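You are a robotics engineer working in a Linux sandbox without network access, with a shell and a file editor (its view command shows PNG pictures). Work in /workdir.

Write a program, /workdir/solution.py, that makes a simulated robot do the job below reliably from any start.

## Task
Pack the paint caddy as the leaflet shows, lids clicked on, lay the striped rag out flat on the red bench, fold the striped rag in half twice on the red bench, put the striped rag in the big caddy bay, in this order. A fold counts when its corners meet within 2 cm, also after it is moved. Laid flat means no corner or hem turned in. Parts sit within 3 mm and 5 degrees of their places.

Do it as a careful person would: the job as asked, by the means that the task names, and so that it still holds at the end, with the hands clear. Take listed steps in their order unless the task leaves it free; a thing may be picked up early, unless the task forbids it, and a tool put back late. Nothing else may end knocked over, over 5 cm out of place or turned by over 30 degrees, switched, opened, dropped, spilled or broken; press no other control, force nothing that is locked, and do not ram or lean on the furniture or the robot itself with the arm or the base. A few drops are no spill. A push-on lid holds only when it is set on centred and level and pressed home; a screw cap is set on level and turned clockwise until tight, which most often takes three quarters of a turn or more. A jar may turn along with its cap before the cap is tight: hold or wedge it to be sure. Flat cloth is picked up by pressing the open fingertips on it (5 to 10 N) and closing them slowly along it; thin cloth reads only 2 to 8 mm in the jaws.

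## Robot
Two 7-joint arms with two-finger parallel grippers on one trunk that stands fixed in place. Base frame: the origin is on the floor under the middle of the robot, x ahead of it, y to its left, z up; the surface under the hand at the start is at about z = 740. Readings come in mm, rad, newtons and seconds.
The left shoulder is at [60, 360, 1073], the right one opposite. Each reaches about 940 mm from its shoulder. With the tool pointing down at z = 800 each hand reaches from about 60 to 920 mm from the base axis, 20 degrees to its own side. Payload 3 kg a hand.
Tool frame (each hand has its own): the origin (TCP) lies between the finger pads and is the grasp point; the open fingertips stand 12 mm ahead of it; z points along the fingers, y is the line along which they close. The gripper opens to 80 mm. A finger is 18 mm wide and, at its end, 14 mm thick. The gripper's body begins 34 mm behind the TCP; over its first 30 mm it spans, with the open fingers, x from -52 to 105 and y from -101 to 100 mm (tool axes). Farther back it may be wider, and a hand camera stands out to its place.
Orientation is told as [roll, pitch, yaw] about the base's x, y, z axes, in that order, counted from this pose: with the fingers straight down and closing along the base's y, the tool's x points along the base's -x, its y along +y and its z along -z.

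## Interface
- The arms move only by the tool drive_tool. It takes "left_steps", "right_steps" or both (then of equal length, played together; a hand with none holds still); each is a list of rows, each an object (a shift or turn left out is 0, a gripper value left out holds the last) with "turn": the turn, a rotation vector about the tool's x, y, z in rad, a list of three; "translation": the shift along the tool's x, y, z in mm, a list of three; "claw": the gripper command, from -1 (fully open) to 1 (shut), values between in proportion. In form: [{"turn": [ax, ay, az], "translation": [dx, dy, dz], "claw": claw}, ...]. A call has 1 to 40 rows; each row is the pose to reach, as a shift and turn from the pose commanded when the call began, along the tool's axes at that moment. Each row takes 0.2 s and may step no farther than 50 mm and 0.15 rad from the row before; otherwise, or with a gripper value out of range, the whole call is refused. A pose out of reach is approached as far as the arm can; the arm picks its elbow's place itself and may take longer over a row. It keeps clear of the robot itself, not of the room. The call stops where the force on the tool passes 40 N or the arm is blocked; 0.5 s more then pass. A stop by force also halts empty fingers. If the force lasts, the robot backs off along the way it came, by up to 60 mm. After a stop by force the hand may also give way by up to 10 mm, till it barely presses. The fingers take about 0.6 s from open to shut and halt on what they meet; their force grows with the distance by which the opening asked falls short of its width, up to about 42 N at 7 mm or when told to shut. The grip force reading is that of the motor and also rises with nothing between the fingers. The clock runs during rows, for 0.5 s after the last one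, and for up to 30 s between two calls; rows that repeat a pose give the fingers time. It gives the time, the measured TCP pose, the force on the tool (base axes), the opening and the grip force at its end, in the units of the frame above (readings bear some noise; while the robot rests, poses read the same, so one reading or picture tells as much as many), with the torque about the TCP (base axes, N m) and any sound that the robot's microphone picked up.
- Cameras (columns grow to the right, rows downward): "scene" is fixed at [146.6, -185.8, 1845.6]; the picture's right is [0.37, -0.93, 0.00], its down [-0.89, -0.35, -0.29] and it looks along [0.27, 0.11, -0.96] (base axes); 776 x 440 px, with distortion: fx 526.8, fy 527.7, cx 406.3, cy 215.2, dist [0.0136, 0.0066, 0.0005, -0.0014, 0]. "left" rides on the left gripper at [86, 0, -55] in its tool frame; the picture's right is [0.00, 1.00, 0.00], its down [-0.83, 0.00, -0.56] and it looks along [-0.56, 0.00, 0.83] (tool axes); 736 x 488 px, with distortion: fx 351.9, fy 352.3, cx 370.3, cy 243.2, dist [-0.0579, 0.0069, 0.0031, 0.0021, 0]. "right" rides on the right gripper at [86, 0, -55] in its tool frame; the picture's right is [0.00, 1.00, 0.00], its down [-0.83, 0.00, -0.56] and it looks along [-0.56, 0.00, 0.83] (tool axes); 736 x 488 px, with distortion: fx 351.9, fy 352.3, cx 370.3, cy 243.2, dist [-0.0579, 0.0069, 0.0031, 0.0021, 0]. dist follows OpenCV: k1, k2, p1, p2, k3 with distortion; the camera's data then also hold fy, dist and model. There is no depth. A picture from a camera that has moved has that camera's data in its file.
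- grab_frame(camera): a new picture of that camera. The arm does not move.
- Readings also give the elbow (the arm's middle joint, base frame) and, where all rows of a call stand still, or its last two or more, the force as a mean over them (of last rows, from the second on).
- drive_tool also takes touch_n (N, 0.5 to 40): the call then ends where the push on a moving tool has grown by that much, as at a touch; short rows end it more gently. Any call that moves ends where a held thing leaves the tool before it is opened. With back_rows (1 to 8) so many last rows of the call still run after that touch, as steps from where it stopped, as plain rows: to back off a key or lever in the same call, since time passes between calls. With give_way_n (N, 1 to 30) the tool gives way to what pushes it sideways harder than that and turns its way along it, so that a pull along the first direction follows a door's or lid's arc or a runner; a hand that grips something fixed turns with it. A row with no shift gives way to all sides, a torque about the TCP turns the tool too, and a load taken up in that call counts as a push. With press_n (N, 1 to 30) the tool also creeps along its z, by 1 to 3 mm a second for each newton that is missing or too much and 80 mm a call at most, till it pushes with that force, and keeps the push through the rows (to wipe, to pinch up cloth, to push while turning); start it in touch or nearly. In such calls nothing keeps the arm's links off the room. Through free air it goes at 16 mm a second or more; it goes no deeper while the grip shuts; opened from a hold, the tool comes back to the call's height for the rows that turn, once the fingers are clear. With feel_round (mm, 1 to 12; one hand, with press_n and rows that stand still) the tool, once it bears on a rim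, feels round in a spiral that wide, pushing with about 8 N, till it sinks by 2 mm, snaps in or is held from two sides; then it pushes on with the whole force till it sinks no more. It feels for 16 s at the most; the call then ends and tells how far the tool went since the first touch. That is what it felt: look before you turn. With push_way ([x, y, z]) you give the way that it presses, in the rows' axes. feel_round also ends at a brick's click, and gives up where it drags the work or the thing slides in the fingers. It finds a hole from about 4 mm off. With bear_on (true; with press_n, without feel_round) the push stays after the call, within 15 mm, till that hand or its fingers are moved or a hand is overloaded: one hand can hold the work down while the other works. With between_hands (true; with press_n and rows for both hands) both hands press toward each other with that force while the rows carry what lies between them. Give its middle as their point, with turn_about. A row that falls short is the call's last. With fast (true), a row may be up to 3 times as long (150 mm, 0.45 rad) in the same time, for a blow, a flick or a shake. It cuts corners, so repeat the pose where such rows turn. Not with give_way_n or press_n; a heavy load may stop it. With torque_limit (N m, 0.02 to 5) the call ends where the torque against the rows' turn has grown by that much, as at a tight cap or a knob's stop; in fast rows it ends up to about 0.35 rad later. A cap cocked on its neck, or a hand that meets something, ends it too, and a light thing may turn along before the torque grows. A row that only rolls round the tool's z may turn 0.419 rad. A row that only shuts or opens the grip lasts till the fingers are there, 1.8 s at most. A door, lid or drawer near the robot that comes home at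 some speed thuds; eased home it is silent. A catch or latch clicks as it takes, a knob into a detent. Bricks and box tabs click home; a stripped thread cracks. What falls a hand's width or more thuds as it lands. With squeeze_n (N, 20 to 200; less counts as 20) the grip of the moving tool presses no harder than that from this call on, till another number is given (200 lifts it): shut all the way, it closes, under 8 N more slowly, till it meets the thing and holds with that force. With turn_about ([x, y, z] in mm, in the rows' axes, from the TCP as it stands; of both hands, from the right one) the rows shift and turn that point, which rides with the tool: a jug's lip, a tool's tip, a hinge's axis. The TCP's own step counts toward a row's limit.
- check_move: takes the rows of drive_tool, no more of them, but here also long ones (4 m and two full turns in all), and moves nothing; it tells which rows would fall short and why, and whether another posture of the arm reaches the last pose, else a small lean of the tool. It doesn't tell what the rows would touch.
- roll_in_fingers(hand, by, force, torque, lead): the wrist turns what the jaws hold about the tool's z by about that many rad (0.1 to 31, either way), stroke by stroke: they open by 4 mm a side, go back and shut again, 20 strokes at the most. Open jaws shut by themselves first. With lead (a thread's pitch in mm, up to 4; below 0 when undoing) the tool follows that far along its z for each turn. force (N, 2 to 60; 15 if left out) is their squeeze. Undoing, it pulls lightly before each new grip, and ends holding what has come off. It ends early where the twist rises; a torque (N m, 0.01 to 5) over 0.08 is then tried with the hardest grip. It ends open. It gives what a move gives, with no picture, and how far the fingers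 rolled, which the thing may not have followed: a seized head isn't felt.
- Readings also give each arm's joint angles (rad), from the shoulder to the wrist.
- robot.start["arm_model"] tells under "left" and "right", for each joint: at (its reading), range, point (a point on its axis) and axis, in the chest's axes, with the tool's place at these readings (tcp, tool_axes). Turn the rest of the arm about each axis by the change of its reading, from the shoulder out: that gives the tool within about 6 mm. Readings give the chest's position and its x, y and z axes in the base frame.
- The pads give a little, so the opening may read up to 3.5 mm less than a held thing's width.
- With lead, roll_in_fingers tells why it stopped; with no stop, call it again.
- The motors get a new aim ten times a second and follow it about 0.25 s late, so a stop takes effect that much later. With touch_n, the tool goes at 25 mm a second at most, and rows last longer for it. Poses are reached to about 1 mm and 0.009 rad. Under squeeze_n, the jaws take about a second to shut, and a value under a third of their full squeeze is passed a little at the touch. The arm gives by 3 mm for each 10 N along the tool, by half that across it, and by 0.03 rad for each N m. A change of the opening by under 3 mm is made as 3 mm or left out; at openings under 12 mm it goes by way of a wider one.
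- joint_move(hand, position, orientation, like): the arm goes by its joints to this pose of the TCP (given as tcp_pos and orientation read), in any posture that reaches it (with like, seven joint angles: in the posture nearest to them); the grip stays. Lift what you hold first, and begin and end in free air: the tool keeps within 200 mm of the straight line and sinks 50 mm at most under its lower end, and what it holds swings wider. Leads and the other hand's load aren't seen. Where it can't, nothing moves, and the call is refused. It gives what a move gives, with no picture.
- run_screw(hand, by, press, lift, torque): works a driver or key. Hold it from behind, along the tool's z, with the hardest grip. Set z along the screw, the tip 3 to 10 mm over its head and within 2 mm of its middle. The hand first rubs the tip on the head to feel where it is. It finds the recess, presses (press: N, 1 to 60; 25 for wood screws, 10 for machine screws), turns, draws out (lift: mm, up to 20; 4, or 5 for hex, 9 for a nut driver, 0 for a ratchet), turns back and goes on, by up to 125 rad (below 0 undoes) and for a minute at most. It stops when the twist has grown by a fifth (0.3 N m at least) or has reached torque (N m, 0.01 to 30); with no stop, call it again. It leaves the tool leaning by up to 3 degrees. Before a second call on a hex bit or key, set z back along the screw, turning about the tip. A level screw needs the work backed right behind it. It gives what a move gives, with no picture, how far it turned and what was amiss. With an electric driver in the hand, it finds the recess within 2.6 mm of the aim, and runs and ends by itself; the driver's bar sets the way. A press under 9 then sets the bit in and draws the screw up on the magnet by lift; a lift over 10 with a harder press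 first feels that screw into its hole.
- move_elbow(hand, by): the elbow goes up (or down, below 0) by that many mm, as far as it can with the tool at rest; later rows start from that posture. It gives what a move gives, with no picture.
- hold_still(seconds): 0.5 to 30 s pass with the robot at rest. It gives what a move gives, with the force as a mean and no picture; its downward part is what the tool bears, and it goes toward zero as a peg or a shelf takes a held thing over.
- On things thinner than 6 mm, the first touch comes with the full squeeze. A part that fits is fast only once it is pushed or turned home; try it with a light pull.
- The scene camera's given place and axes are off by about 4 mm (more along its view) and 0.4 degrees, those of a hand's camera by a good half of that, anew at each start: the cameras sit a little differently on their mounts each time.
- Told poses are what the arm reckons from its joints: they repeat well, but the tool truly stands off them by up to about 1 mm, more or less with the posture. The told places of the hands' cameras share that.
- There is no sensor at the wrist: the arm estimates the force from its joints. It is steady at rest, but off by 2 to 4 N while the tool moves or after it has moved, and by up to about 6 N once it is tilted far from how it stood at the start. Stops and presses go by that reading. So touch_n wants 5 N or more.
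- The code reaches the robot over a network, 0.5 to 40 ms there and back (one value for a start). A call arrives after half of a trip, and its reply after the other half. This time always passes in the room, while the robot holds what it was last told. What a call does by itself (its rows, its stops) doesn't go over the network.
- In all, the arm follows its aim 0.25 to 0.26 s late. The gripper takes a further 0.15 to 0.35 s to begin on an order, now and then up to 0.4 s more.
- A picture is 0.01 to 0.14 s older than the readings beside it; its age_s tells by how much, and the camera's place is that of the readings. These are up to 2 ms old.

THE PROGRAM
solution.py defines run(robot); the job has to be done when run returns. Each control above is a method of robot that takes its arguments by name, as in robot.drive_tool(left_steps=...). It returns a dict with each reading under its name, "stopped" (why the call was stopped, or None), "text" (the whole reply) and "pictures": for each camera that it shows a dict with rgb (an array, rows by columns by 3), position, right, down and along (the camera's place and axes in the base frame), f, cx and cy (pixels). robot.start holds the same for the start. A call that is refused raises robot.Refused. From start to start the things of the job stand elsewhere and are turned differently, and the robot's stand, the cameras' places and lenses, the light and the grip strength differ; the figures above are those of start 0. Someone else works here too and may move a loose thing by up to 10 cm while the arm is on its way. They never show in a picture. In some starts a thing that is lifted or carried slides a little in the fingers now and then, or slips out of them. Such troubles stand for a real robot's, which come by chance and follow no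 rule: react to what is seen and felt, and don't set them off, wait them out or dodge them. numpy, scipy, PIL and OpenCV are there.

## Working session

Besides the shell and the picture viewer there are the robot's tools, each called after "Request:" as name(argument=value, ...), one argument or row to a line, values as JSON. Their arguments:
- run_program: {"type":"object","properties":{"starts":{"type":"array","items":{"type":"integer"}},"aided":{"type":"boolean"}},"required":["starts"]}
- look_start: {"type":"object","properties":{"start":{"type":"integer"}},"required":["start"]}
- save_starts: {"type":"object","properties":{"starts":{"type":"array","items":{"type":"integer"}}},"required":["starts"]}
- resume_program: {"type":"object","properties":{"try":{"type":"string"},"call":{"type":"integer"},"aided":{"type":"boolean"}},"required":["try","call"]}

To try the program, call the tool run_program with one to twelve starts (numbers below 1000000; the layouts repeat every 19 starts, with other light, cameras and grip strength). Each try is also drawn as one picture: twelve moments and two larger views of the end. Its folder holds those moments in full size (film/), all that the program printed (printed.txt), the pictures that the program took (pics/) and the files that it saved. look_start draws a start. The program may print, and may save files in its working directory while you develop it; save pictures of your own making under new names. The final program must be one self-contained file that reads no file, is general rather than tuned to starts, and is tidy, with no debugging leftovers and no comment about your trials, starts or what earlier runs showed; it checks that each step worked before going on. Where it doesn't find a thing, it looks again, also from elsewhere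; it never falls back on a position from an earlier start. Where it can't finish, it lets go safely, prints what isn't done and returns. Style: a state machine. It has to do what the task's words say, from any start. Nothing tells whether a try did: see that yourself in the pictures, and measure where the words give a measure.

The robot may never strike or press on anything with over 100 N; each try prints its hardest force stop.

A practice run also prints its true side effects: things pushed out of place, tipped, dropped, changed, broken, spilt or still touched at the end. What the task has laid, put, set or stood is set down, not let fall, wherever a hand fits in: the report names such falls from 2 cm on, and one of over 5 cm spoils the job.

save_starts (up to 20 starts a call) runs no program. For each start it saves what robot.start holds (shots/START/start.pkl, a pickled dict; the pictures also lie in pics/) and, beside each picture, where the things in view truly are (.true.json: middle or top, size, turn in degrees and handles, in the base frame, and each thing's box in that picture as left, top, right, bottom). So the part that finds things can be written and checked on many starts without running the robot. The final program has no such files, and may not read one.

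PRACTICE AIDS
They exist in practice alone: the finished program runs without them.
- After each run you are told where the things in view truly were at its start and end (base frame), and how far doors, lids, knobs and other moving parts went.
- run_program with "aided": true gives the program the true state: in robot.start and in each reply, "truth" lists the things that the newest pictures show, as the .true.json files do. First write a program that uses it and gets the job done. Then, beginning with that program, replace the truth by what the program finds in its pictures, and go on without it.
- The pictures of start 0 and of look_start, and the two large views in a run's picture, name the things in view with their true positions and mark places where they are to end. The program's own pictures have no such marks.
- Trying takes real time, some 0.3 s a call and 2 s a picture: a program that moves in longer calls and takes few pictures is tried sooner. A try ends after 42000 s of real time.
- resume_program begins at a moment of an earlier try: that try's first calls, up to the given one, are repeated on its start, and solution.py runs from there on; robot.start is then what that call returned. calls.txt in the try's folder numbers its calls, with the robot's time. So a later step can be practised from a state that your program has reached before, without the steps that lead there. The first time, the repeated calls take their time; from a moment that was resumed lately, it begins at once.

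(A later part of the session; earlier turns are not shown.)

Request:
run_program(
  starts=[76,77,78,80,82,84,86,87,89,90,91,93],
  aided=true,
)

```text
start 76: the program ran to its end; ended at 912 s after 590 calls; force stops 1, the hardest at 45 N; side effects: none; picture: runs/032_start76/film.png
truly, at the start (base frame, mm): green sample pot middle [530.0, 365.0, 771.0], turned 177.0 degrees; blue sample pot middle [410.0, 213.0, 771.0], turned 136.0 degrees; yellow sample pot middle [537.0, 228.0, 771.0], turned -88.0 degrees; orange sample pot middle [442.0, 364.0, 771.0], turned -26.0 degrees; sash brush middle [500.0, -127.0, 748.0], turned 77.0 degrees; green pot lid middle [286.0, 138.0, 747.0], turned -69.0 degrees; blue pot lid middle [383.0, -31.0, 747.0], turned -178.0 degrees; yellow pot lid middle [326.0, 266.0, 747.0], turned -95.0 degrees; orange pot lid middle [244.0, -14.0, 747.0], turned 51.0 degrees; striped rag middle [531.0, 46.0, 756.0], its own corners [[411.0, 56.0, 741.0], [492.0, 109.0, 742.0], [686.0, 87.0, 741.0], [578.0, -31.0, 777.0]], 23% lying open; red bench top [570.0, -75.0, 740.0], turned -90.0 degrees; big caddy bay top [415.0, -281.0, 746.0], turned -90.0 degrees; paint caddy middle [415.0, -350.0, 758.0], turned -90.0 degrees; leaflet middle [774.0, -325.0, 873.0], turned -88.0 degrees
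truly, at the end (base frame, mm): green sample pot middle [312.0, -425.0, 777.0], turned 53.0 degrees; blue sample pot middle [381.0, -423.0, 777.0], turned 137.0 degrees; yellow sample pot middle [449.0, -425.0, 777.0], turned -88.0 degrees; orange sample pot middle [518.0, -424.0, 777.0], turned -27.0 degrees; sash brush middle [415.0, -487.0, 768.0], turned -90.0 degrees; green pot lid middle [312.0, -425.0, 806.0], turned -69.0 degrees; blue pot lid middle [381.0, -423.0, 806.0], turned 126.0 degrees; yellow pot lid middle [449.0, -425.0, 806.0], turned -129.0 degrees; orange pot lid middle [518.0, -424.0, 806.0], turned 51.0 degrees; striped rag middle [417.0, -281.0, 751.0], its own corners [[526.0, -239.0, 768.0], [506.0, -206.0, 747.0], [525.0, -212.0, 749.0], [524.0, -207.0, 756.0]], 26% lying open; red bench top [570.0, -75.0, 740.0], turned -90.0 degrees; big caddy bay top [415.0, -280.0, 746.0], turned -90.0 degrees; paint caddy middle [415.0, -349.0, 758.0], turned -90.0 degrees; leaflet middle [774.0, -325.0, 873.0], turned -88.0 degrees

start 77: the program ran to its end; ended at 797 s after 520 calls; force stops 0; side effects: none; picture: runs/032_start77/film.png
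truly, at the start (base frame, mm): green sample pot middle [631.0, 400.0, 771.0], turned -92.0 degrees; blue sample pot middle [524.0, 255.0, 771.0], turned -157.0 degrees; yellow sample pot middle [427.0, 444.0, 771.0], turned 98.0 degrees; orange sample pot middle [537.0, 433.0, 771.0], turned 160.0 degrees; sash brush middle [528.0, -28.0, 748.0], turned -82.0 degrees; green pot lid middle [311.0, 297.0, 747.0], turned -93.0 degrees; blue pot lid middle [353.0, 16.0, 747.0], turned 166.0 degrees; yellow pot lid middle [422.0, 313.0, 747.0], turned 36.0 degrees; orange pot lid middle [395.0, 158.0, 747.0], turned 141.0 degrees; striped rag middle [640.0, 79.0, 759.0], its own corners [[523.0, 75.0, 741.0], [598.0, 146.0, 741.0], [760.0, 135.0, 741.0], [674.0, -33.0, 741.0]], 25% lying open; red bench top [620.0, -25.0, 740.0], turned -90.0 degrees; big caddy bay top [465.0, -231.0, 746.0], turned -90.0 degrees; leaflet middle [794.0, -333.0, 873.0], turned -100.0 degrees; paint caddy middle [465.0, -300.0, 758.0], turned -90.0 degrees
truly, at the end (base frame, mm): green sample pot middle [362.0, -374.0, 777.0], turned -92.0 degrees; blue sample pot middle [431.0, -374.0, 777.0], turned -156.0 degrees; yellow sample pot middle [499.0, -375.0, 777.0], turned 99.0 degrees; orange sample pot middle [567.0, -376.0, 777.0], turned 164.0 degrees; sash brush middle [465.0, -438.0, 768.0], turned -89.0 degrees; green pot lid middle [362.0, -374.0, 806.0], turned -94.0 degrees; blue pot lid middle [431.0, -374.0, 806.0], turned 167.0 degrees; yellow pot lid middle [499.0, -375.0, 806.0], turned 36.0 degrees; orange pot lid middle [567.0, -376.0, 806.0], turned 144.0 degrees; striped rag middle [469.0, -233.0, 751.0], its own corners [[571.0, -177.0, 763.0], [576.0, -165.0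, 747.0], [578.0, -164.0, 749.0], [568.0, -168.0, 765.0]], 25% lying open; red bench top [620.0, -25.0, 740.0], turned -90.0 degrees; big caddy bay top [465.0, -231.0, 746.0], turned -90.0 degrees; paint caddy middle [465.0, -300.0, 758.0], turned -90.0 degrees; leaflet middle [794.0, -333.0, 873.0], turned -100.0 degrees

start 78: the program ran to its end; ended at 376 s after 312 calls; force stops 0; side effects: none; picture: runs/032_start78/film.png
truly, at the start (base frame, mm): green sample pot middle [553.0, 485.0, 771.0], turned -116.0 degrees; blue sample pot middle [442.0, 314.0, 771.0], turned 169.0 degrees; yellow sample pot middle [570.0, 288.0, 771.0], turned -168.0 degrees; orange sample pot middle [464.0, 459.0, 771.0], turned -19.0 degrees; sash brush middle [495.0, 10.0, 748.0], turned -112.0 degrees; green pot lid middle [351.0, 315.0, 747.0], turned 71.0 degrees; blue pot lid middle [330.0, 97.0, 747.0], turned 6.0 degrees; yellow pot lid middle [344.0, 529.0, 747.0], turned 48.0 degrees; orange pot lid middle [370.0, 209.0, 747.0], turned -10.0 degrees; striped rag middle [627.0, 158.0, 759.0], its own corners [[521.0, 162.0, 741.0], [625.0, 207.0, 741.0], [793.0, 192.0, 741.0], [614.0, 206.0, 794.0]], 23% lying open; red bench top [620.0, 25.0, 740.0], turned -90.0 degrees; big caddy bay top [465.0, -181.0, 746.0], turned -90.0 degrees; paint caddy middle [465.0, -250.0, 758.0], turned -90.0 degrees; leaflet middle [796.0, -240.0, 873.0], turned -98.0 degrees
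truly, at the end (base frame, mm): green sample pot middle [363.0, -324.0, 777.0], turned -117.0 degrees; blue sample pot middle [431.0, -325.0, 777.0], turned 169.0 degrees; yellow sample pot middle [674.0, 406.0, 766.0], turned 67.0 degrees; orange sample pot middle [464.0, 459.0, 771.0], turned -19.0 degrees; sash brush middle [495.0, 10.0, 748.0], turned -112.0 degrees; green pot lid middle [351.0, 315.0, 747.0], turned 71.0 degrees; blue pot lid middle [330.0, 97.0, 747.0], turned 6.0 degrees; yellow pot lid middle [344.0, 529.0, 747.0], turned 48.0 degrees; orange pot lid middle [370.0, 209.0, 747.0], turned -10.0 degrees; striped rag middle [630.0, 151.0, 757.0], its own corners [[515.0, 151.0, 741.0], [625.0, 200.0, 741.0], [793.0, 193.0, 741.0], [610.0, 203.0, 787.0]], 23% lying open; red bench top [620.0, 25.0, 740.0], turned -90.0 degrees; big caddy bay top [465.0, -181.0, 746.0], turned -90.0 degrees; leaflet middle [796.0, -240.0, 873.0], turned -98.0 degrees

start 80: the program ran to its end; ended at 646 s after 418 calls; force stops 0; side effects: none; picture: runs/032_start80/film.png
truly, at the start (base frame, mm): green sample pot middle [681.0, 237.0, 771.0], turned -92.0 degrees; blue sample pot middle [508.0, 75.0, 771.0], turned 86.0 degrees; yellow sample pot middle [443.0, 447.0, 771.0], turned -145.0 degrees; orange sample pot middle [589.0, 295.0, 771.0], turned -28.0 degrees; sash brush middle [582.0, -127.0, 748.0], turned -87.0 degrees; green pot lid middle [570.0, 171.0, 747.0], turned 64.0 degrees; blue pot lid middle [472.0, -10.0, 747.0], turned -112.0 degrees; yellow pot lid middle [438.0, 229.0, 747.0], turned 106.0 degrees; orange pot lid middle [616.0, 415.0, 747.0], turned -107.0 degrees; striped rag middle [681.0, 46.0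, 756.0], its own corners [[561.0, 56.0, 741.0], [642.0, 109.0, 742.0], [836.0, 87.0, 741.0], [728.0, -31.0, 777.0]], 23% lying open; red bench top [720.0, -75.0, 740.0], turned -90.0 degrees; big caddy bay top [565.0, -281.0, 746.0], turned -90.0 degrees; leaflet middle [850.0, -331.0, 873.0], turned -82.0 degrees; paint caddy middle [565.0, -350.0, 758.0], turned -90.0 degrees
truly, at the end (base frame, mm): green sample pot middle [463.0, -423.0, 777.0], turned -92.0 degrees; blue sample pot middle [532.0, -422.0, 777.0], turned 84.0 degrees; yellow sample pot middle [601.0, -423.0, 777.0], turned -146.0 degrees; orange sample pot middle [668.0, -423.0, 777.0], turned -30.0 degrees; sash brush middle [567.0, -486.0, 768.0], turned -89.0 degrees; green pot lid middle [463.0, -423.0, 806.0], turned 109.0 degrees; blue pot lid middle [532.0, -422.0, 806.0], turned -113.0 degrees; yellow pot lid middle [601.0, -423.0, 806.0], turned 105.0 degrees; orange pot lid middle [668.0, -423.0, 806.0], turned -105.0 degrees; striped rag middle [564.0, -282.0, 751.0], its own corners [[668.0, -207.0, 751.0], [658.0, -197.0, 754.0], [659.0, -212.0, 761.0], [665.0, -208.0, 749.0]], 25% lying open; red bench top [720.0, -75.0, 740.0], turned -90.0 degrees; big caddy bay top [566.0, -280.0, 746.0], turned -90.0 degrees; leaflet middle [850.0, -331.0, 873.0], turned -82.0 degrees; paint caddy middle [566.0, -349.0, 758.0], turned -90.0 degrees

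start 82: the program ran to its end; ended at 803 s after 542 calls; force stops 0; side effects: none; picture: runs/032_start82/film.png
truly, at the start (base frame, mm): green sample pot middle [560.0, 497.0, 771.0], turned -17.0 degrees; blue sample pot middle [487.0, 310.0, 771.0], turned 176.0 degrees; yellow sample pot middle [392.0, 546.0, 771.0], turned 97.0 degrees; orange sample pot middle [431.0, 393.0, 771.0], turned 54.0 degrees; sash brush middle [586.0, 67.0, 748.0], turned 97.0 degrees; green pot lid middle [648.0, 397.0, 747.0], turned 72.0 degrees; blue pot lid middle [378.0, 99.0, 747.0], turned -68.0 degrees; yellow pot lid middle [523.0, 396.0, 747.0], turned -10.0 degrees; orange pot lid middle [427.0, 216.0, 747.0], turned -110.0 degrees; striped rag middle [631.0, 196.0, 756.0], its own corners [[511.0, 206.0, 741.0], [592.0, 259.0, 742.0], [786.0, 237.0, 741.0], [678.0, 119.0, 777.0]], 23% lying open; red bench top [670.0, 75.0, 740.0], turned -90.0 degrees; big caddy bay top [515.0, -131.0, 746.0], turned -90.0 degrees; leaflet middle [803.0, -259.0, 873.0], turned -82.0 degrees; paint caddy middle [515.0, -200.0, 758.0], turned -90.0 degrees
truly, at the end (base frame, mm): green sample pot middle [413.0, -274.0, 777.0], turned -13.0 degrees; blue sample pot middle [482.0, -272.0, 777.0], turned 176.0 degrees; yellow sample pot middle [549.0, -274.0, 777.0], turned 99.0 degrees; orange sample pot middle [619.0, -274.0, 777.0], turned 54.0 degrees; sash brush middle [514.0, -337.0, 768.0], turned -89.0 degrees; green pot lid middle [413.0, -274.0, 806.0], turned 78.0 degrees; blue pot lid middle [482.0, -272.0, 806.0], turned -69.0 degrees; yellow pot lid middle [549.0, -274.0, 806.0], turned -10.0 degrees; orange pot lid middle [619.0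, -274.0, 806.0], turned -110.0 degrees; striped rag middle [508.0, -132.0, 750.0], its own corners [[604.0, -61.0, 760.0], [605.0, -52.0, 747.0], [604.0, -50.0, 751.0], [601.0, -46.0, 752.0]], 26% lying open; red bench top [670.0, 75.0, 740.0], turned -90.0 degrees; big caddy bay top [515.0, -129.0, 746.0], turned -90.0 degrees; paint caddy middle [515.0, -198.0, 758.0], turned -90.0 degrees; leaflet middle [803.0, -259.0, 873.0], turned -82.0 degrees

start 84: the program ran to its end; ended at 621 s after 434 calls; force stops 1, the hardest at 40 N; side effects: none; picture: runs/032_start84/film.png
truly, at the start (base frame, mm): green sample pot middle [544.0, 562.0, 771.0], turned 48.0 degrees; blue sample pot middle [455.0, 542.0, 771.0], turned -68.0 degrees; yellow sample pot middle [770.0, 431.0, 771.0], turned -11.0 degrees; orange sample pot middle [783.0, 341.0, 771.0], turned 138.0 degrees; sash brush middle [666.0, 72.0, 748.0], turned 72.0 degrees; green pot lid middle [476.0, 427.0, 747.0], turned -121.0 degrees; blue pot lid middle [467.0, 184.0, 747.0], turned -8.0 degrees; yellow pot lid middle [575.0, 430.0, 747.0], turned -164.0 degrees; orange pot lid middle [565.0, 198.0, 747.0], turned -96.0 degrees; striped rag middle [731.0, 196.0, 756.0], its own corners [[611.0, 206.0, 741.0], [693.0, 259.0, 742.0], [886.0, 237.0, 741.0], [778.0, 119.0, 777.0]], 23% lying open; red bench top [770.0, 75.0, 740.0], turned -90.0 degrees; big caddy bay top [615.0, -131.0, 746.0], turned -90.0 degrees; paint caddy middle [615.0, -200.0, 758.0], turned -90.0 degrees; leaflet middle [953.0, -162.0, 873.0], turned -85.0 degrees
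truly, at the end (base frame, mm): green sample pot middle [513.0, -275.0, 777.0], turned 49.0 degrees; blue sample pot middle [581.0, -273.0, 777.0], turned -69.0 degrees; yellow sample pot middle [651.0, -273.0, 777.0], turned -12.0 degrees; orange sample pot middle [716.0, -274.0, 777.0], turned 166.0 degrees; sash brush middle [616.0, -338.0, 768.0], turned -90.0 degrees; green pot lid middle [513.0, -275.0, 806.0], turned -122.0 degrees; blue pot lid middle [581.0, -273.0, 806.0], turned -9.0 degrees; yellow pot lid middle [651.0, -273.0, 806.0], turned -164.0 degrees; orange pot lid middle [716.0, -274.0, 806.0], turned -112.0 degrees; striped rag middle [618.0, -129.0, 750.0], its own corners [[724.0, -63.0, 753.0], [721.0, -54.0, 759.0], [724.0, -72.0, 755.0], [717.0, -57.0, 755.0]], 25% lying open; red bench top [770.0, 75.0, 740.0], turned -90.0 degrees; big caddy bay top [615.0, -130.0, 746.0], turned -90.0 degrees; paint caddy middle [615.0, -199.0, 758.0], turned -90.0 degrees; leaflet middle [953.0, -162.0, 873.0], turned -85.0 degrees

start 86: the program ran to its end; ended at 860 s after 503 calls; force stops 1, the hardest at 51 N; side effects: none; picture: runs/032_start86/film.png
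truly, at the start (base frame, mm): green sample pot middle [347.0, 362.0, 771.0], turned -130.0 degrees; blue sample pot middle [376.0, 480.0, 771.0], turned 117.0 degrees; yellow sample pot middle [636.0, 238.0, 771.0], turned 118.0 degrees; orange sample pot middle [482.0, 471.0, 771.0], turned 11.0 degrees; sash brush middle [406.0, -22.0, 748.0], turned 115.0 degrees; green pot lid middle [337.0, 268.0, 747.0], turned -8.0 degrees; blue pot lid middle [379.0, 97.0, 747.0], turned 55.0 degrees; yellow pot lid middle [503.0, 225.0, 747.0], turned 122.0 degrees; orange pot lid middle [356.0, 186.0, 747.0], turned -83.0 degrees; striped rag middle [581.0, 96.0, 756.0], its own corners [[461.0, 106.0, 741.0], [543.0, 159.0, 742.0], [736.0, 137.0, 741.0], [628.0, 19.0, 777.0]], 23% lying open; red bench top [620.0, -25.0, 740.0], turned -90.0 degrees; big caddy bay top [465.0, -231.0, 746.0], turned -90.0 degrees; paint caddy middle [465.0, -300.0, 758.0], turned -90.0 degrees; leaflet middle [755.0, -344.0, 873.0], turned -90.0 degrees
truly, at the end (base frame, mm): green sample pot middle [363.0, -374.0, 777.0], turned -130.0 degrees; blue sample pot middle [431.0, -372.0, 777.0], turned 120.0 degrees; yellow sample pot middle [499.0, -374.0, 777.0], turned 118.0 degrees; orange sample pot middle [567.0, -373.0, 777.0], turned 11.0 degrees; sash brush middle [465.0, -437.0, 768.0], turned -90.0 degrees; green pot lid middle [363.0, -374.0, 806.0], turned 104.0 degrees; blue pot lid middle [431.0, -372.0, 806.0], turned 78.0 degrees; yellow pot lid middle [499.0, -374.0, 806.0], turned 177.0 degrees; orange pot lid middle [567.0, -373.0, 806.0], turned -83.0 degrees; striped rag middle [564.0, 240.0, 742.0], its own corners [[665.0, -1.0, 741.0], [468.0, 93.0, 743.0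], [463.0, 475.0, 750.0], [733.0, 420.0, 746.0]], 94% lying open; red bench top [620.0, -25.0, 740.0], turned -90.0 degrees; big caddy bay top [465.0, -230.0, 746.0], turned -90.0 degrees; leaflet middle [755.0, -344.0, 873.0], turned -90.0 degrees; paint caddy middle [465.0, -299.0, 758.0], turned -90.0 degrees

start 87: the program ran to its end; ended at 933 s after 597 calls; force stops 0; side effects: pc rag is still touched; picture: runs/032_start87/film.png
truly, at the start (base frame, mm): green sample pot middle [474.0, 281.0, 771.0], turned 70.0 degrees; blue sample pot middle [694.0, 164.0, 771.0], turned 98.0 degrees; yellow sample pot middle [354.0, 273.0, 771.0], turned 61.0 degrees; orange sample pot middle [591.0, 254.0, 771.0], turned -138.0 degrees; sash brush middle [383.0, -32.0, 748.0], turned 179.0 degrees; green pot lid middle [384.0, 176.0, 747.0], turned 130.0 degrees; blue pot lid middle [295.0, 27.0, 747.0], turned 126.0 degrees; yellow pot lid middle [480.0, 425.0, 747.0], turned 64.0 degrees; orange pot lid middle [539.0, -80.0, 747.0], turned -43.0 degrees; striped rag middle [581.0, 46.0, 756.0], its own corners [[461.0, 56.0, 741.0], [543.0, 109.0, 742.0], [736.0, 87.0, 741.0], [628.0, -31.0, 777.0]], 23% lying open; red bench top [620.0, -75.0, 740.0], turned -90.0 degrees; big caddy bay top [465.0, -281.0, 746.0], turned -90.0 degrees; paint caddy middle [465.0, -350.0, 758.0], turned -90.0 degrees; leaflet middle [806.0, -305.0, 873.0], turned -104.0 degrees
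truly, at the end (base frame, mm): green sample pot middle [363.0, -423.0, 777.0], turned 70.0 degrees; blue sample pot middle [431.0, -423.0, 777.0], turned 101.0 degrees; yellow sample pot middle [500.0, -424.0, 777.0], turned 58.0 degrees; orange sample pot middle [568.0, -423.0, 777.0], turned -140.0 degrees; sash brush middle [464.0, -487.0, 768.0], turned -90.0 degrees; green pot lid middle [363.0, -423.0, 806.0], turned 126.0 degrees; blue pot lid middle [431.0, -423.0, 806.0], turned 125.0 degrees; yellow pot lid middle [500.0, -424.0, 806.0], turned 69.0 degrees; orange pot lid middle [568.0, -423.0, 806.0], turned -121.0 degrees; striped rag middle [460.0, 254.0, 755.0], its own corners [[533.0, 430.0, 741.0], [471.0, 394.0, 741.0], [417.0, 27.0, 751.0], [410.0, 136.0, 741.0]], 35% lying open; red bench top [620.0, -75.0, 740.0], turned -90.0 degrees; big caddy bay top [466.0, -280.0, 746.0], turned -90.0 degrees

start 89: the program ran to its end; ended at 444 s after 331 calls; force stops 0; side effects: none; picture: runs/032_start89/film.png
truly, at the start (base frame, mm): green sample pot middle [775.0, 391.0, 771.0], turned 17.0 degrees; blue sample pot middle [520.0, 524.0, 771.0], turned 135.0 degrees; yellow sample pot middle [657.0, 419.0, 771.0], turned -13.0 degrees; orange sample pot middle [700.0, 303.0, 771.0], turned 152.0 degrees; sash brush middle [585.0, 47.0, 748.0], turned -76.0 degrees; green pot lid middle [552.0, 333.0, 747.0], turned -31.0 degrees; blue pot lid middle [496.0, 207.0, 747.0], turned 54.0 degrees; yellow pot lid middle [434.0, 363.0, 747.0], turned 84.0 degrees; orange pot lid middle [407.0, 240.0, 747.0], turned -81.0 degrees; striped rag middle [669.0, 177.0, 761.0], its own corners [[555.0, 180.0, 741.0], [632.0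, 237.0, 741.0], [818.0, 232.0, 741.0], [674.0, 68.0, 755.0]], 24% lying open; red bench top [720.0, 75.0, 740.0], turned -90.0 degrees; big caddy bay top [565.0, -131.0, 746.0], turned -90.0 degrees; paint caddy middle [565.0, -200.0, 758.0], turned -90.0 degrees
truly, at the end (base frame, mm): green sample pot middle [463.0, -272.0, 777.0], turned 15.0 degrees; blue sample pot middle [530.0, -272.0, 777.0], turned 135.0 degrees; yellow sample pot middle [597.0, -275.0, 777.0], turned -15.0 degrees; orange sample pot middle [667.0, -273.0, 777.0], turned 153.0 degrees; sash brush middle [565.0, -337.0, 768.0], turned -90.0 degrees; green pot lid middle [463.0, -272.0, 806.0], turned -31.0 degrees; blue pot lid middle [530.0, -272.0, 806.0], turned 55.0 degrees; yellow pot lid middle [597.0, -275.0, 806.0], turned 78.0 degrees; orange pot lid middle [667.0, -273.0, 806.0], turned -80.0 degrees; striped rag middle [571.0, 294.0, 742.0], its own corners [[421.0, 79.0, 743.0], [668.0, 88.0, 741.0], [733.0, 500.0, 748.0], [446.0, 508.0, 744.0]], 94% lying open; red bench top [720.0, 75.0, 740.0], turned -90.0 degrees; big caddy bay top [565.0, -129.0, 746.0], turned -90.0 degrees; paint caddy middle [565.0, -198.0, 758.0], turned -90.0 degrees; leaflet middle [878.0, -270.0, 873.0], turned -73.0 degrees

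start 90: the program ran to its end; ended at 623 s after 396 calls; force stops 0; side effects: none; picture: runs/032_start90/film.png
truly, at the start (base frame, mm): green sample pot middle [765.0, 358.0, 771.0], turned 48.0 degrees; blue sample pot middle [401.0, 142.0, 771.0], turned 3.0 degrees; yellow sample pot middle [485.0, 227.0, 771.0], turned -152.0 degrees; orange sample pot middle [407.0, 424.0, 771.0], turned -97.0 degrees; sash brush middle [474.0, -41.0, 748.0], turned -179.0 degrees; green pot lid middle [392.0, 244.0, 747.0], turned -120.0 degrees; blue pot lid middle [655.0, 274.0, 747.0], turned 152.0 degrees; yellow pot lid middle [625.0, 414.0, 747.0], turned 149.0 degrees; orange pot lid middle [403.0, -78.0, 747.0], turned -96.0 degrees; striped rag middle [631.0, 46.0, 756.0], its own corners [[511.0, 56.0, 741.0], [592.0, 109.0, 742.0], [786.0, 87.0, 741.0], [678.0, -31.0, 777.0]], 23% lying open; red bench top [670.0, -75.0, 740.0], turned -90.0 degrees; big caddy bay top [515.0, -281.0, 746.0], turned -90.0 degrees; leaflet middle [841.0, -385.0, 873.0], turned -98.0 degrees; paint caddy middle [515.0, -350.0, 758.0], turned -90.0 degrees
truly, at the end (base frame, mm): green sample pot middle [413.0, -423.0, 777.0], turned 48.0 degrees; blue sample pot middle [481.0, -422.0, 777.0], turned 4.0 degrees; yellow sample pot middle [549.0, -424.0, 777.0], turned -151.0 degrees; orange sample pot middle [618.0, -423.0, 777.0], turned -98.0 degrees; sash brush middle [516.0, -488.0, 768.0], turned -89.0 degrees; green pot lid middle [413.0, -423.0, 806.0], turned -120.0 degrees; blue pot lid middle [481.0, -422.0, 806.0], turned 164.0 degrees; yellow pot lid middle [549.0, -424.0, 806.0], turned 161.0 degrees; orange pot lid middle [618.0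, -423.0, 806.0], turned -98.0 degrees; striped rag middle [514.0, -281.0, 751.0], its own corners [[613.0, -219.0, 750.0], [615.0, -208.0, 770.0], [620.0, -224.0, 764.0], [611.0, -208.0, 757.0]], 26% lying open; red bench top [670.0, -75.0, 740.0], turned -90.0 degrees; big caddy bay top [515.0, -280.0, 746.0], turned -90.0 degrees; paint caddy middle [515.0, -349.0, 758.0], turned -90.0 degrees; leaflet middle [841.0, -385.0, 873.0], turned -98.0 degrees

start 91: the program ran to its end; ended at 352 s after 296 calls; force stops 0; side effects: none; picture: runs/032_start91/film.png
truly, at the start (base frame, mm): green sample pot middle [600.0, 513.0, 771.0], turned 169.0 degrees; blue sample pot middle [857.0, 444.0, 771.0], turned 175.0 degrees; yellow sample pot middle [487.0, 220.0, 771.0], turned 29.0 degrees; orange sample pot middle [804.0, 340.0, 771.0], turned -88.0 degrees; sash brush middle [544.0, 30.0, 748.0], turned -99.0 degrees; green pot lid middle [640.0, 424.0, 747.0], turned 7.0 degrees; blue pot lid middle [528.0, 128.0, 747.0], turned -65.0 degrees; yellow pot lid middle [469.0, 567.0, 747.0], turned 144.0 degrees; orange pot lid middle [542.0, 321.0, 747.0], turned -140.0 degrees; striped rag middle [731.0, 196.0, 756.0], its own corners [[611.0, 206.0, 741.0], [693.0, 259.0, 742.0], [886.0, 237.0, 741.0], [778.0, 119.0, 777.0]], 23% lying open; red bench top [770.0, 75.0, 740.0], turned -90.0 degrees; big caddy bay top [615.0, -131.0, 746.0], turned -90.0 degrees; paint caddy middle [615.0, -200.0, 758.0], turned -90.0 degrees; leaflet middle [935.0, -250.0, 873.0], turned -86.0 degrees
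truly, at the end (base frame, mm): green sample pot middle [600.0, 513.0, 771.0], turned 169.0 degrees; blue sample pot middle [857.0, 444.0, 771.0], turned 175.0 degrees; yellow sample pot middle [673.0, -151.0, 772.0], turned -101.0 degrees; orange sample pot middle [717.0, -275.0, 777.0], turned -86.0 degrees; sash brush middle [544.0, 30.0, 748.0], turned -99.0 degrees; green pot lid middle [640.0, 424.0, 747.0], turned 7.0 degrees; blue pot lid middle [528.0, 128.0, 747.0], turned -65.0 degrees; yellow pot lid middle [469.0, 567.0, 747.0], turned 144.0 degrees; orange pot lid middle [542.0, 321.0, 747.0], turned -140.0 degrees; striped rag middle [731.0, 196.0, 756.0], its own corners [[611.0, 206.0, 741.0], [693.0, 259.0, 742.0], [886.0, 237.0, 741.0], [778.0, 119.0, 777.0]], 23% lying open; red bench top [770.0, 75.0, 740.0], turned -90.0 degrees; big caddy bay top [615.0, -131.0, 746.0], turned -90.0 degrees

start 93: the program ran to its end; ended at 891 s after 564 calls; force stops 0; side effects: none; picture: runs/032_start93/film.png
truly, at the start (base frame, mm): green sample pot middle [748.0, 242.0, 771.0], turned 158.0 degrees; blue sample pot middle [475.0, 402.0, 771.0], turned 145.0 degrees; yellow sample pot middle [527.0, 277.0, 771.0], turned 54.0 degrees; orange sample pot middle [660.0, 217.0, 771.0], turned 18.0 degrees; sash brush middle [602.0, -63.0, 748.0], turned -91.0 degrees; green pot lid middle [400.0, 292.0, 747.0], turned -88.0 degrees; blue pot lid middle [457.0, 79.0, 747.0], turned 71.0 degrees; yellow pot lid middle [644.0, 405.0, 747.0], turned 23.0 degrees; orange pot lid middle [478.0, 188.0, 747.0], turned 1.0 degrees; striped rag middle [679.0, 84.0, 759.0], its own corners [[565.0, 84.0, 741.0], [657.0, 146.0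, 743.0], [843.0, 123.0, 741.0], [709.0, -20.0, 741.0]], 26% lying open; red bench top [720.0, -25.0, 740.0], turned -90.0 degrees; big caddy bay top [565.0, -231.0, 746.0], turned -90.0 degrees; paint caddy middle [565.0, -300.0, 758.0], turned -90.0 degrees; leaflet middle [867.0, -251.0, 873.0], turned -87.0 degrees
truly, at the end (base frame, mm): green sample pot middle [464.0, -373.0, 777.0], turned 158.0 degrees; blue sample pot middle [533.0, -372.0, 777.0], turned 147.0 degrees; yellow sample pot middle [601.0, -374.0, 777.0], turned 55.0 degrees; orange sample pot middle [668.0, -375.0, 777.0], turned 17.0 degrees; sash brush middle [565.0, -437.0, 768.0], turned -90.0 degrees; green pot lid middle [464.0, -373.0, 806.0], turned -88.0 degrees; blue pot lid middle [533.0, -372.0, 806.0], turned 71.0 degrees; yellow pot lid middle [601.0, -374.0, 806.0], turned 24.0 degrees; orange pot lid middle [668.0, -375.0, 806.0], turned 1.0 degrees; striped rag middle [559.0, 232.0, 742.0], its own corners [[677.0, -3.0, 749.0], [437.0, 79.0, 742.0], [449.0, 458.0, 757.0], [714.0, 427.0, 757.0]], 97% lying open; red bench top [720.0, -25.0, 740.0], turned -90.0 degrees; big caddy bay top [565.0, -230.0, 746.0], turned -90.0 degrees; paint caddy middle [565.0, -299.0, 758.0], turned -90.0 degrees; leaflet middle [867.0, -251.0, 873.0], turned -87.0 degrees
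```

```bash
cd /workdir; for s in 76 77 80 82 84 90; do echo "--- $s"; sed -n '/== READ_RAG/,$p' runs/032_start$s/printed.txt | grep -E "^(==|QUAD|TRUE|CRASH|Setback|RAG behind|Done|Not)" | grep -v "== READ" | cut -c1-170; done
```

```text
--- 76
QUAD 0 False [[240.0, 285.0], [166.0, 84.0]] [10.0, 13.0, 10.0, 18.0] 0.907
== HANG_RAG  1241
Setback in HANG_RAG: the rag is not in the left hand
== RECOVER  1308
QUAD 0 False [[250.0, 270.0], [163.0, 103.0]] [13.0, 11.0, 8.0, 23.0] 0.87
== HANG_RAG  1365
== SPAN_RAG  1647
QUAD 0 False [[379.0, 419.0], [280.0, 128.0]] [31.0, 12.0, 2.0, 1.0] 0.961
== SPREAD_RAG  2070
QUAD 0 False [[432.0, 372.0], [237.0, 161.0]] [3.0, 14.0, 10.0, 21.0] 0.956
== SPREAD_RAG  2387
QUAD 0 False [[426.0, 449.0], [211.0, 131.0]] [9.0, 4.0, 11.0, 2.0] 0.998
== SPREAD_RAG  2708
QUAD 0 False [[408.0, 484.0], [291.0, 105.0]] [2.0, 35.0, 21.0, 33.0] 0.897
== SPREAD_RAG  2982
QUAD 0 True [[435.0, 432.0], [300.0, 289.0]] [4.0, 8.0, 2.0, 0.0] 0.998
TRUE 0 [[668, 9, 754], [381, 32, 741], [423, 463, 741], [709, 439, 744]] xy 523 3d 523 0.98 754.0
== FOLD_ONCE  3186
QUAD 1 True [[298.0, 295.0], [214.0, 224.0]] [4.0, 2.0, 3.0, 1.0] 1.0
TRUE 1 [[706, 230, 743], [417, 268, 751], [417, 264, 741], [704, 234, 741]] xy 291 3d 292 0.5 753.0
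== FOLD_TWICE  3416
RAG behind True [[-52, 99, 39], [-286, 101, 13], [-288, 98, 1], [-8, 96, 5]] 0.44 56.0 w [11.5, 4.2] # 410
RAG behind False [[-51, 101, 44], [-285, 92, 13], [-286, 90, 1], [-49, 94, 43]] 0.43 63.0 w [11.2, 3.9] # 420
QUAD 2 False [[155.0, 177.0], [222.0, 217.0]] [7.0, 1.0, 19.0, 10.0] 1.001
TRUE 2 [[409, 252, 753], [431, 259, 742], [428, 255, 741], [560, 105, 760]] xy 211 3d 211 0.28 785.0
== HANG_RAG  3727
== SPAN_RAG  3963
QUAD 0 False [[333.0, 203.0], [224.0, 228.0]] [6.0, 1.0, 20.0, 28.0] 1.258
== SPREAD_RAG  4286
QUAD 0 True [[421.0, 433.0], [285.0, 301.0]] [8.0, 3.0, 7.0, 12.0] 0.994
TRUE 0 [[730, 427, 741], [458, 444, 756], [400, 26, 754], [668, 2, 754]] xy 519 3d 519 0.95 756.0
== SMOOTH_RAG  4523
QUAD 0 True [[423.0, 433.0], [287.0, 301.0]] [7.0, 1.0, 7.0, 12.0] 0.995
TRUE 0 [[730, 427, 741], [458, 444, 756], [396, 25, 750], [668, 2, 754]] xy 523 3d 523 0.95 756.0
== FOLD_ONCE  4574
QUAD 1 True [[297.0, 293.0], [207.0, 219.0]] [2.0, 2.0, 3.0, 14.0] 1.005
TRUE 1 [[727, 245, 741], [434, 260, 749], [449, 279, 741], [717, 254, 744]] xy 293 3d 293 0.49 758.0
== FOLD_TWICE  4877
RAG behind False [[-48, 103, 37], [-288, 103, 7], [-274, 122, 1], [-53, 108, 65]] 0.41 66.0 w [2.8, 4.5] # 547
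QUAD 2 True [[156.0, 155.0], [230.0, 222.0]] [3.0, 5.0, 10.0, 1.0] 0.997
TRUE 2 [[439, 277, 758], [432, 261, 742], [444, 280, 741], [426, 282, 748]] xy 22 3d 24 0.27 769.0
== STOW_RAG  5162
== TURN_RAG  5162
QUAD 2 True [[157.0, 156.0], [230.0, 221.0]] [1.0, 5.0, 9.0, 1.0] 0.999
TRUE 2 [[513, 96, 758], [496, 101, 742], [516, 92, 741], [516, 110, 748]] xy 22 3d 24 0.26 769.0
== STOW_RAG  5239
== CHECK_BAY  5438
QUAD 2 True [[148.0, 154.0], [221.0, 223.0]] [5.0, 5.0, 5.0, 2.0] 0.999
TRUE 2 [[526, -239, 768], [506, -206, 747], [525, -212, 749], [524, -207, 756]] xy 39 3d 44 0.26 772.0
Done: the caddy is packed, and the rag lies folded in its big bay.
--- 77
QUAD 0 False [[308.0, 236.0], [160.0, 167.0]] [98.0, 50.0, 3.0, 10.0] 0.732
== HANG_RAG  1114
== SPAN_RAG  1401
QUAD 0 False [[365.0, 258.0], [207.0, 271.0]] [4.0, 2.0, 2.0, 58.0] 1.01
== SPREAD_RAG  1715
QUAD 0 True [[430.0, 432.0], [293.0, 295.0]] [1.0, 5.0, 8.0, 9.0] 0.997
TRUE 0 [[752, 441, 743], [473, 489, 755], [399, 59, 752], [675, 22, 742]] xy 520 3d 520 0.97 756.0
== FOLD_ONCE  1992
QUAD 1 True [[298.0, 293.0], [220.0, 217.0]] [3.0, 4.0, 1.0, 6.0] 1.004
TRUE 1 [[712, 198, 741], [426, 248, 744], [441, 257, 745], [713, 202, 754]] xy 291 3d 291 0.5 760.0
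== FOLD_TWICE  2255
RAG behind False [[-52, 107, 35], [-288, 109, 3], [-275, 119, 5], [-44, 106, 46]] 0.41 54.0 w [6.0, 6.4] # 310
QUAD 2 True [[157.0, 152.0], [224.0, 231.0]] [11.0, 2.0, 5.0, 0.0] 0.996
TRUE 2 [[431, 258, 758], [419, 244, 741], [426, 252, 741], [422, 263, 751]] xy 19 3d 25 0.27 761.0
== STOW_RAG  2555
== TURN_RAG  2555
QUAD 2 False [[157.0, 153.0], [223.0, 232.0]] [11.0, 2.0, 4.0, 2.0] 0.994
TRUE 2 [[572, 146, 758], [557, 155, 741], [565, 150, 741], [575, 155, 751]] xy 18 3d 24 0.26 761.0
== HANG_RAG  2642
== HANG_RAG  2877
== HANG_RAG  3104
== SPAN_RAG  3337
QUAD 0 False [[389.0, 458.0], [241.0, 137.0]] [63.0, 28.0, 1.0, 13.0] 0.849
== SPREAD_RAG  3595
QUAD 0 True [[433.0, 425.0], [294.0, 293.0]] [6.0, 3.0, 9.0, 2.0] 0.996
TRUE 0 [[727, 419, 742], [448, 457, 750], [386, 30, 752], [655, 2, 755]] xy 517 3d 517 0.96 756.0
== FOLD_ONCE  3774
QUAD 1 True [[301.0, 293.0], [213.0, 221.0]] [3.0, 3.0, 3.0, 2.0] 1.001
TRUE 1 [[706, 218, 741], [418, 251, 741], [419, 255, 742], [704, 215, 743]] xy 290 3d 290 0.5 753.0
== FOLD_TWICE  4074
RAG behind True [[-3, 98, 1], [-285, 106, 1], [-283, 111, 2], [-49, 102, 40]] 0.46 54.0 w [2.4, 10.0] # 467
RAG behind False [[-54, 101, 36], [-284, 106, 1], [-283, 111, 2], [-53, 99, 42]] 0.41 61.0 w [4.4, 3.2] # 477
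QUAD 2 True [[153.0, 157.0], [226.0, 217.0]] [6.0, 3.0, 3.0, 6.0] 0.998
TRUE 2 [[418, 245, 755], [427, 249, 741], [429, 253, 742], [414, 244, 756]] xy 17 3d 22 0.26 760.0
== STOW_RAG  4477
== TURN_RAG  4477
QUAD 2 True [[154.0, 156.0], [224.0, 218.0]] [5.0, 3.0, 3.0, 7.0] 0.997
TRUE 2 [[560, 158, 754], [567, 152, 741], [571, 151, 742], [558, 162, 756]] xy 17 3d 22 0.26 760.0
== STOW_RAG  4566
== CHECK_BAY  4762
QUAD 2 True [[147.0, 146.0], [217.0, 219.0]] [3.0, 3.0, 2.0, 4.0] 0.999
TRUE 2 [[571, -177, 763], [576, -165, 747], [578, -164, 749], [568, -168, 765]] xy 15 3d 21 0.25 768.0
Done: the caddy is packed, and the rag lies folded in its big bay.
--- 80
QUAD 0 False [[247.0, 277.0], [164.0, 83.0]] [12.0, 13.0, 10.0, 16.0] 0.916
== HANG_RAG  1157
Setback in HANG_RAG: the rag is not in the left hand
== RECOVER  1258
QUAD 0 False [[249.0, 280.0], [167.0, 83.0]] [12.0, 10.0, 14.0, 13.0] 0.908
== HANG_RAG  1320
== HANG_RAG  1711
Setback in HANG_RAG: the rag is not in the left hand
== RECOVER  1783
QUAD 0 False [[330.0, 296.0], [147.0, 110.0]] [1.0, 32.0, 3.0, 8.0] 0.938
== HANG_RAG  1840
== HANG_RAG  2204
== SPAN_RAG  2489
QUAD 0 False [[330.0, 202.0], [229.0, 215.0]] [2.0, 3.0, 7.0, 1.0] 1.275
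== SPREAD_RAG  2767
QUAD 0 True [[431.0, 434.0], [290.0, 296.0]] [8.0, 3.0, 7.0, 5.0] 0.995
TRUE 0 [[398, 43, 749], [672, -6, 742], [762, 418, 741], [489, 464, 758]] xy 523 3d 523 0.97 758.0
== FOLD_ONCE  2997
QUAD 1 True [[301.0, 292.0], [217.0, 217.0]] [1.0, 3.0, 2.0, 2.0] 1.003
TRUE 1 [[436, 219, 756], [715, 167, 753], [721, 169, 741], [432, 216, 747]] xy 293 3d 293 0.51 756.0
== FOLD_TWICE  3256
RAG behind False [[-284, 114, 17], [-55, 92, 66], [-40, 101, 36], [-286, 112, 8]] 0.42 66.0 w [6.4, 4.8] # 375
QUAD 2 True [[155.0, 157.0], [225.0, 216.0]] [4.0, 2.0, 4.0, 4.0] 1.0
TRUE 2 [[439, 218, 742], [419, 214, 741], [426, 214, 754], [436, 214, 741]] xy 20 3d 20 0.26 761.0
== STOW_RAG  3504
== TURN_RAG  3504
QUAD 2 True [[155.0, 159.0], [225.0, 216.0]] [3.0, 2.0, 3.0, 7.0] 1.0
TRUE 2 [[675, 94, 742], [667, 112, 741], [669, 105, 754], [671, 96, 741]] xy 20 3d 20 0.25 761.0
== STOW_RAG  3577
== CHECK_BAY  3759
QUAD 2 True [[146.0, 159.0], [213.0, 221.0]] [4.0, 1.0, 2.0, 8.0] 0.998
TRUE 2 [[668, -207, 751], [658, -197, 754], [659, -212, 761], [665, -208, 749]] xy 15 3d 17 0.25 769.0
Done: the caddy is packed, and the rag lies folded in its big bay.
--- 82
QUAD 0 False [[241.0, 283.0], [164.0, 83.0]] [10.0, 12.0, 11.0, 20.0] 0.909
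== HANG_RAG  1386
== SPAN_RAG  1594
QUAD 0 False [[397.0, 269.0], [226.0, 220.0]] [14.0, 1.0, 2.0, 38.0] 1.025
== SPREAD_RAG  1875
QUAD 0 False [[424.0, 431.0], [248.0, 275.0]] [8.0, 5.0, 6.0, 8.0] 1.015
== SMOOTH_RAG  2083
QUAD 0 True [[423.0, 432.0], [290.0, 294.0]] [4.0, 2.0, 6.0, 8.0] 0.996
TRUE 0 [[360, 124, 744], [642, 92, 743], [702, 517, 751], [409, 540, 741]] xy 521 3d 521 0.97 751.0
== FOLD_ONCE  2221
QUAD 1 False [[292.0, 294.0], [213.0, 203.0]] [8.0, 4.0, 4.0, 3.0] 0.995
TRUE 1 [[406, 320, 769], [663, 241, 749], [680, 281, 746], [389, 341, 741]] xy 297 3d 297 0.49 769.0
== HANG_RAG  2529
== SPAN_RAG  2724
QUAD 0 False [[443.0, 310.0], [228.0, 233.0]] [3.0, 1.0, 44.0, 42.0] 0.893
== SPREAD_RAG  3011
QUAD 0 False [[402.0, 434.0], [284.0, 299.0]] [5.0, 6.0, 12.0, 7.0] 0.998
== SMOOTH_RAG  3237
QUAD 0 True [[433.0, 430.0], [287.0, 294.0]] [4.0, 4.0, 4.0, 6.0] 0.999
TRUE 0 [[725, 520, 741], [429, 547, 742], [385, 118, 744], [667, 93, 743]] xy 527 3d 527 0.98 753.0
== FOLD_ONCE  3311
QUAD 1 True [[298.0, 301.0], [215.0, 214.0]] [1.0, 2.0, 5.0, 1.0] 1.001
TRUE 1 [[707, 279, 741], [411, 300, 741], [406, 301, 748], [693, 283, 754]] xy 302 3d 302 0.51 755.0
== FOLD_TWICE  3561
RAG behind False [[-54, 99, 48], [-295, 100, 1], [-302, 100, 9], [-55, 102, 55]] 0.44 55.0 w [2.6, 6.4] # 488
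Setback in FOLD_TWICE: a hand fell short of its aim
== RECOVER  3731
Setback in READ_RAG: a hand fell short of its aim
== RECOVER  3739
QUAD 2 True [[152.0, 152.0], [223.0, 218.0]] [8.0, 3.0, 2.0, 3.0] 0.998
TRUE 2 [[417, 297, 755], [421, 302, 741], [413, 303, 746], [408, 302, 746]] xy 13 3d 15 0.26 763.0
== STOW_RAG  3770
== TURN_RAG  3770
QUAD 2 True [[151.0, 153.0], [222.0, 218.0]] [7.0, 4.0, 3.0, 2.0] 0.998
TRUE 2 [[603, 267, 756], [607, 268, 741], [606, 275, 745], [603, 280, 746]] xy 13 3d 16 0.26 762.0
== STOW_RAG  3837
== TURN_RAG  3837
QUAD 2 True [[149.0, 154.0], [221.0, 219.0]] [6.0, 3.0, 3.0, 3.0] 1.0
TRUE 2 [[614, 245, 755], [618, 245, 741], [618, 253, 745], [616, 257, 746]] xy 12 3d 15 0.27 762.0
== STOW_RAG  3905
== CHECK_BAY  4135
QUAD 2 True [[146.0, 153.0], [214.0, 220.0]] [7.0, 3.0, 2.0, 3.0] 0.998
TRUE 2 [[604, -61, 760], [605, -52, 747], [604, -50, 751], [601, -46, 752]] xy 15 3d 17 0.26 767.0
Done: the caddy is packed, and the rag lies folded in its big bay.
--- 84
QUAD 0 False [[248.0, 277.0], [163.0, 84.0]] [11.0, 13.0, 11.0, 17.0] 0.92
== HANG_RAG  1413
== SPAN_RAG  1639
QUAD 0 False [[453.0, 322.0], [224.0, 234.0]] [0.0, 3.0, 55.0, 39.0] 0.887
== SPREAD_RAG  2030
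QUAD 0 False [[414.0, 436.0], [284.0, 304.0]] [4.0, 12.0, 11.0, 8.0] 0.99
== SMOOTH_RAG  2298
QUAD 0 True [[417.0, 434.0], [283.0, 304.0]] [5.0, 13.0, 11.0, 6.0] 0.992
TRUE 0 [[422, 68, 748], [686, 25, 743], [772, 448, 750], [488, 489, 755]] xy 517 3d 517 0.96 758.0
== FOLD_ONCE  2391
QUAD 1 True [[301.0, 296.0], [217.0, 219.0]] [7.0, 2.0, 1.0, 2.0] 1.002
TRUE 1 [[486, 321, 756], [750, 277, 753], [758, 281, 746], [472, 317, 754]] xy 288 3d 288 0.5 756.0
== FOLD_TWICE  2659
RAG behind False [[-273, 113, 16], [-48, 100, 57], [-57, 106, 51], [-284, 109, 14]] 0.42 59.0 w [11.2, 4.0] # 387
QUAD 2 True [[155.0, 164.0], [228.0, 225.0]] [9.0, 4.0, 5.0, 10.0] 0.99
TRUE 2 [[487, 325, 744], [461, 327, 742], [479, 326, 744], [473, 319, 741]] xy 26 3d 26 0.27 760.0
== STOW_RAG  2908
== TURN_RAG  2908
QUAD 2 True [[156.0, 164.0], [228.0, 228.0]] [7.0, 4.0, 4.0, 8.0] 0.993
TRUE 2 [[716, 254, 746], [711, 278, 746], [716, 260, 747], [705, 266, 744]] xy 25 3d 25 0.27 760.0
== STOW_RAG  2968
== CHECK_BAY  3157
QUAD 2 True [[146.0, 152.0], [217.0, 221.0]] [0.0, 3.0, 2.0, 8.0] 0.998
TRUE 2 [[724, -63, 753], [721, -54, 759], [724, -72, 755], [717, -57, 755]] xy 18 3d 19 0.25 768.0
Done: the caddy is packed, and the rag lies folded in its big bay.
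--- 90
QUAD 0 False [[245.0, 280.0], [165.0, 82.0]] [11.0, 13.0, 11.0, 19.0] 0.914
== HANG_RAG  1230
== HANG_RAG  1566
== SPAN_RAG  1783
QUAD 0 False [[262.0, 124.0], [235.0, 247.0]] [4.0, 2.0, 20.0, 32.0] 1.684
== SPREAD_RAG  2103
QUAD 0 False [[409.0, 430.0], [279.0, 303.0]] [10.0, 4.0, 10.0, 12.0] 1.0
== SMOOTH_RAG  2389
QUAD 0 True [[425.0, 429.0], [280.0, 301.0]] [9.0, 3.0, 7.0, 11.0] 0.997
TRUE 0 [[410, 8, 759], [673, -21, 741], [750, 395, 749], [477, 434, 758]] xy 515 3d 515 0.95 759.0
== FOLD_ONCE  2512
QUAD 1 True [[298.0, 292.0], [217.0, 220.0]] [5.0, 4.0, 5.0, 4.0] 1.0
TRUE 1 [[462, 217, 743], [725, 180, 754], [732, 176, 746], [452, 214, 756]] xy 283 3d 283 0.5 756.0
== FOLD_TWICE  2811
RAG behind False [[-268, 106, 4], [-51, 98, 65], [-53, 103, 49], [-278, 102, 18]] 0.42 65.0 w [2.7, 4.5] # 346
QUAD 2 True [[155.0, 159.0], [226.0, 223.0]] [7.0, 3.0, 7.0, 4.0] 0.995
TRUE 2 [[471, 212, 742], [441, 222, 744], [455, 222, 744], [447, 212, 744]] xy 32 3d 32 0.27 762.0
== STOW_RAG  3061
== TURN_RAG  3061
QUAD 2 True [[154.0, 160.0], [225.0, 224.0]] [7.0, 2.0, 7.0, 4.0] 0.994
TRUE 2 [[603, 114, 742], [599, 146, 745], [604, 133, 745], [593, 136, 745]] xy 32 3d 32 0.27 763.0
== STOW_RAG  3134
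== TURN_RAG  3134
QUAD 2 True [[154.0, 159.0], [225.0, 225.0]] [7.0, 3.0, 7.0, 4.0] 0.995
TRUE 2 [[609, 80, 742], [614, 112, 744], [615, 98, 745], [605, 104, 745]] xy 32 3d 32 0.27 762.0
== STOW_RAG  3190
== CHECK_BAY  3357
QUAD 2 True [[147.0, 149.0], [216.0, 224.0]] [2.0, 1.0, 5.0, 3.0] 1.003
TRUE 2 [[613, -219, 750], [615, -208, 770], [620, -224, 764], [611, -208, 757]] xy 18 3d 23 0.26 771.0
Done: the caddy is packed, and the rag lies folded in its big bay.
```

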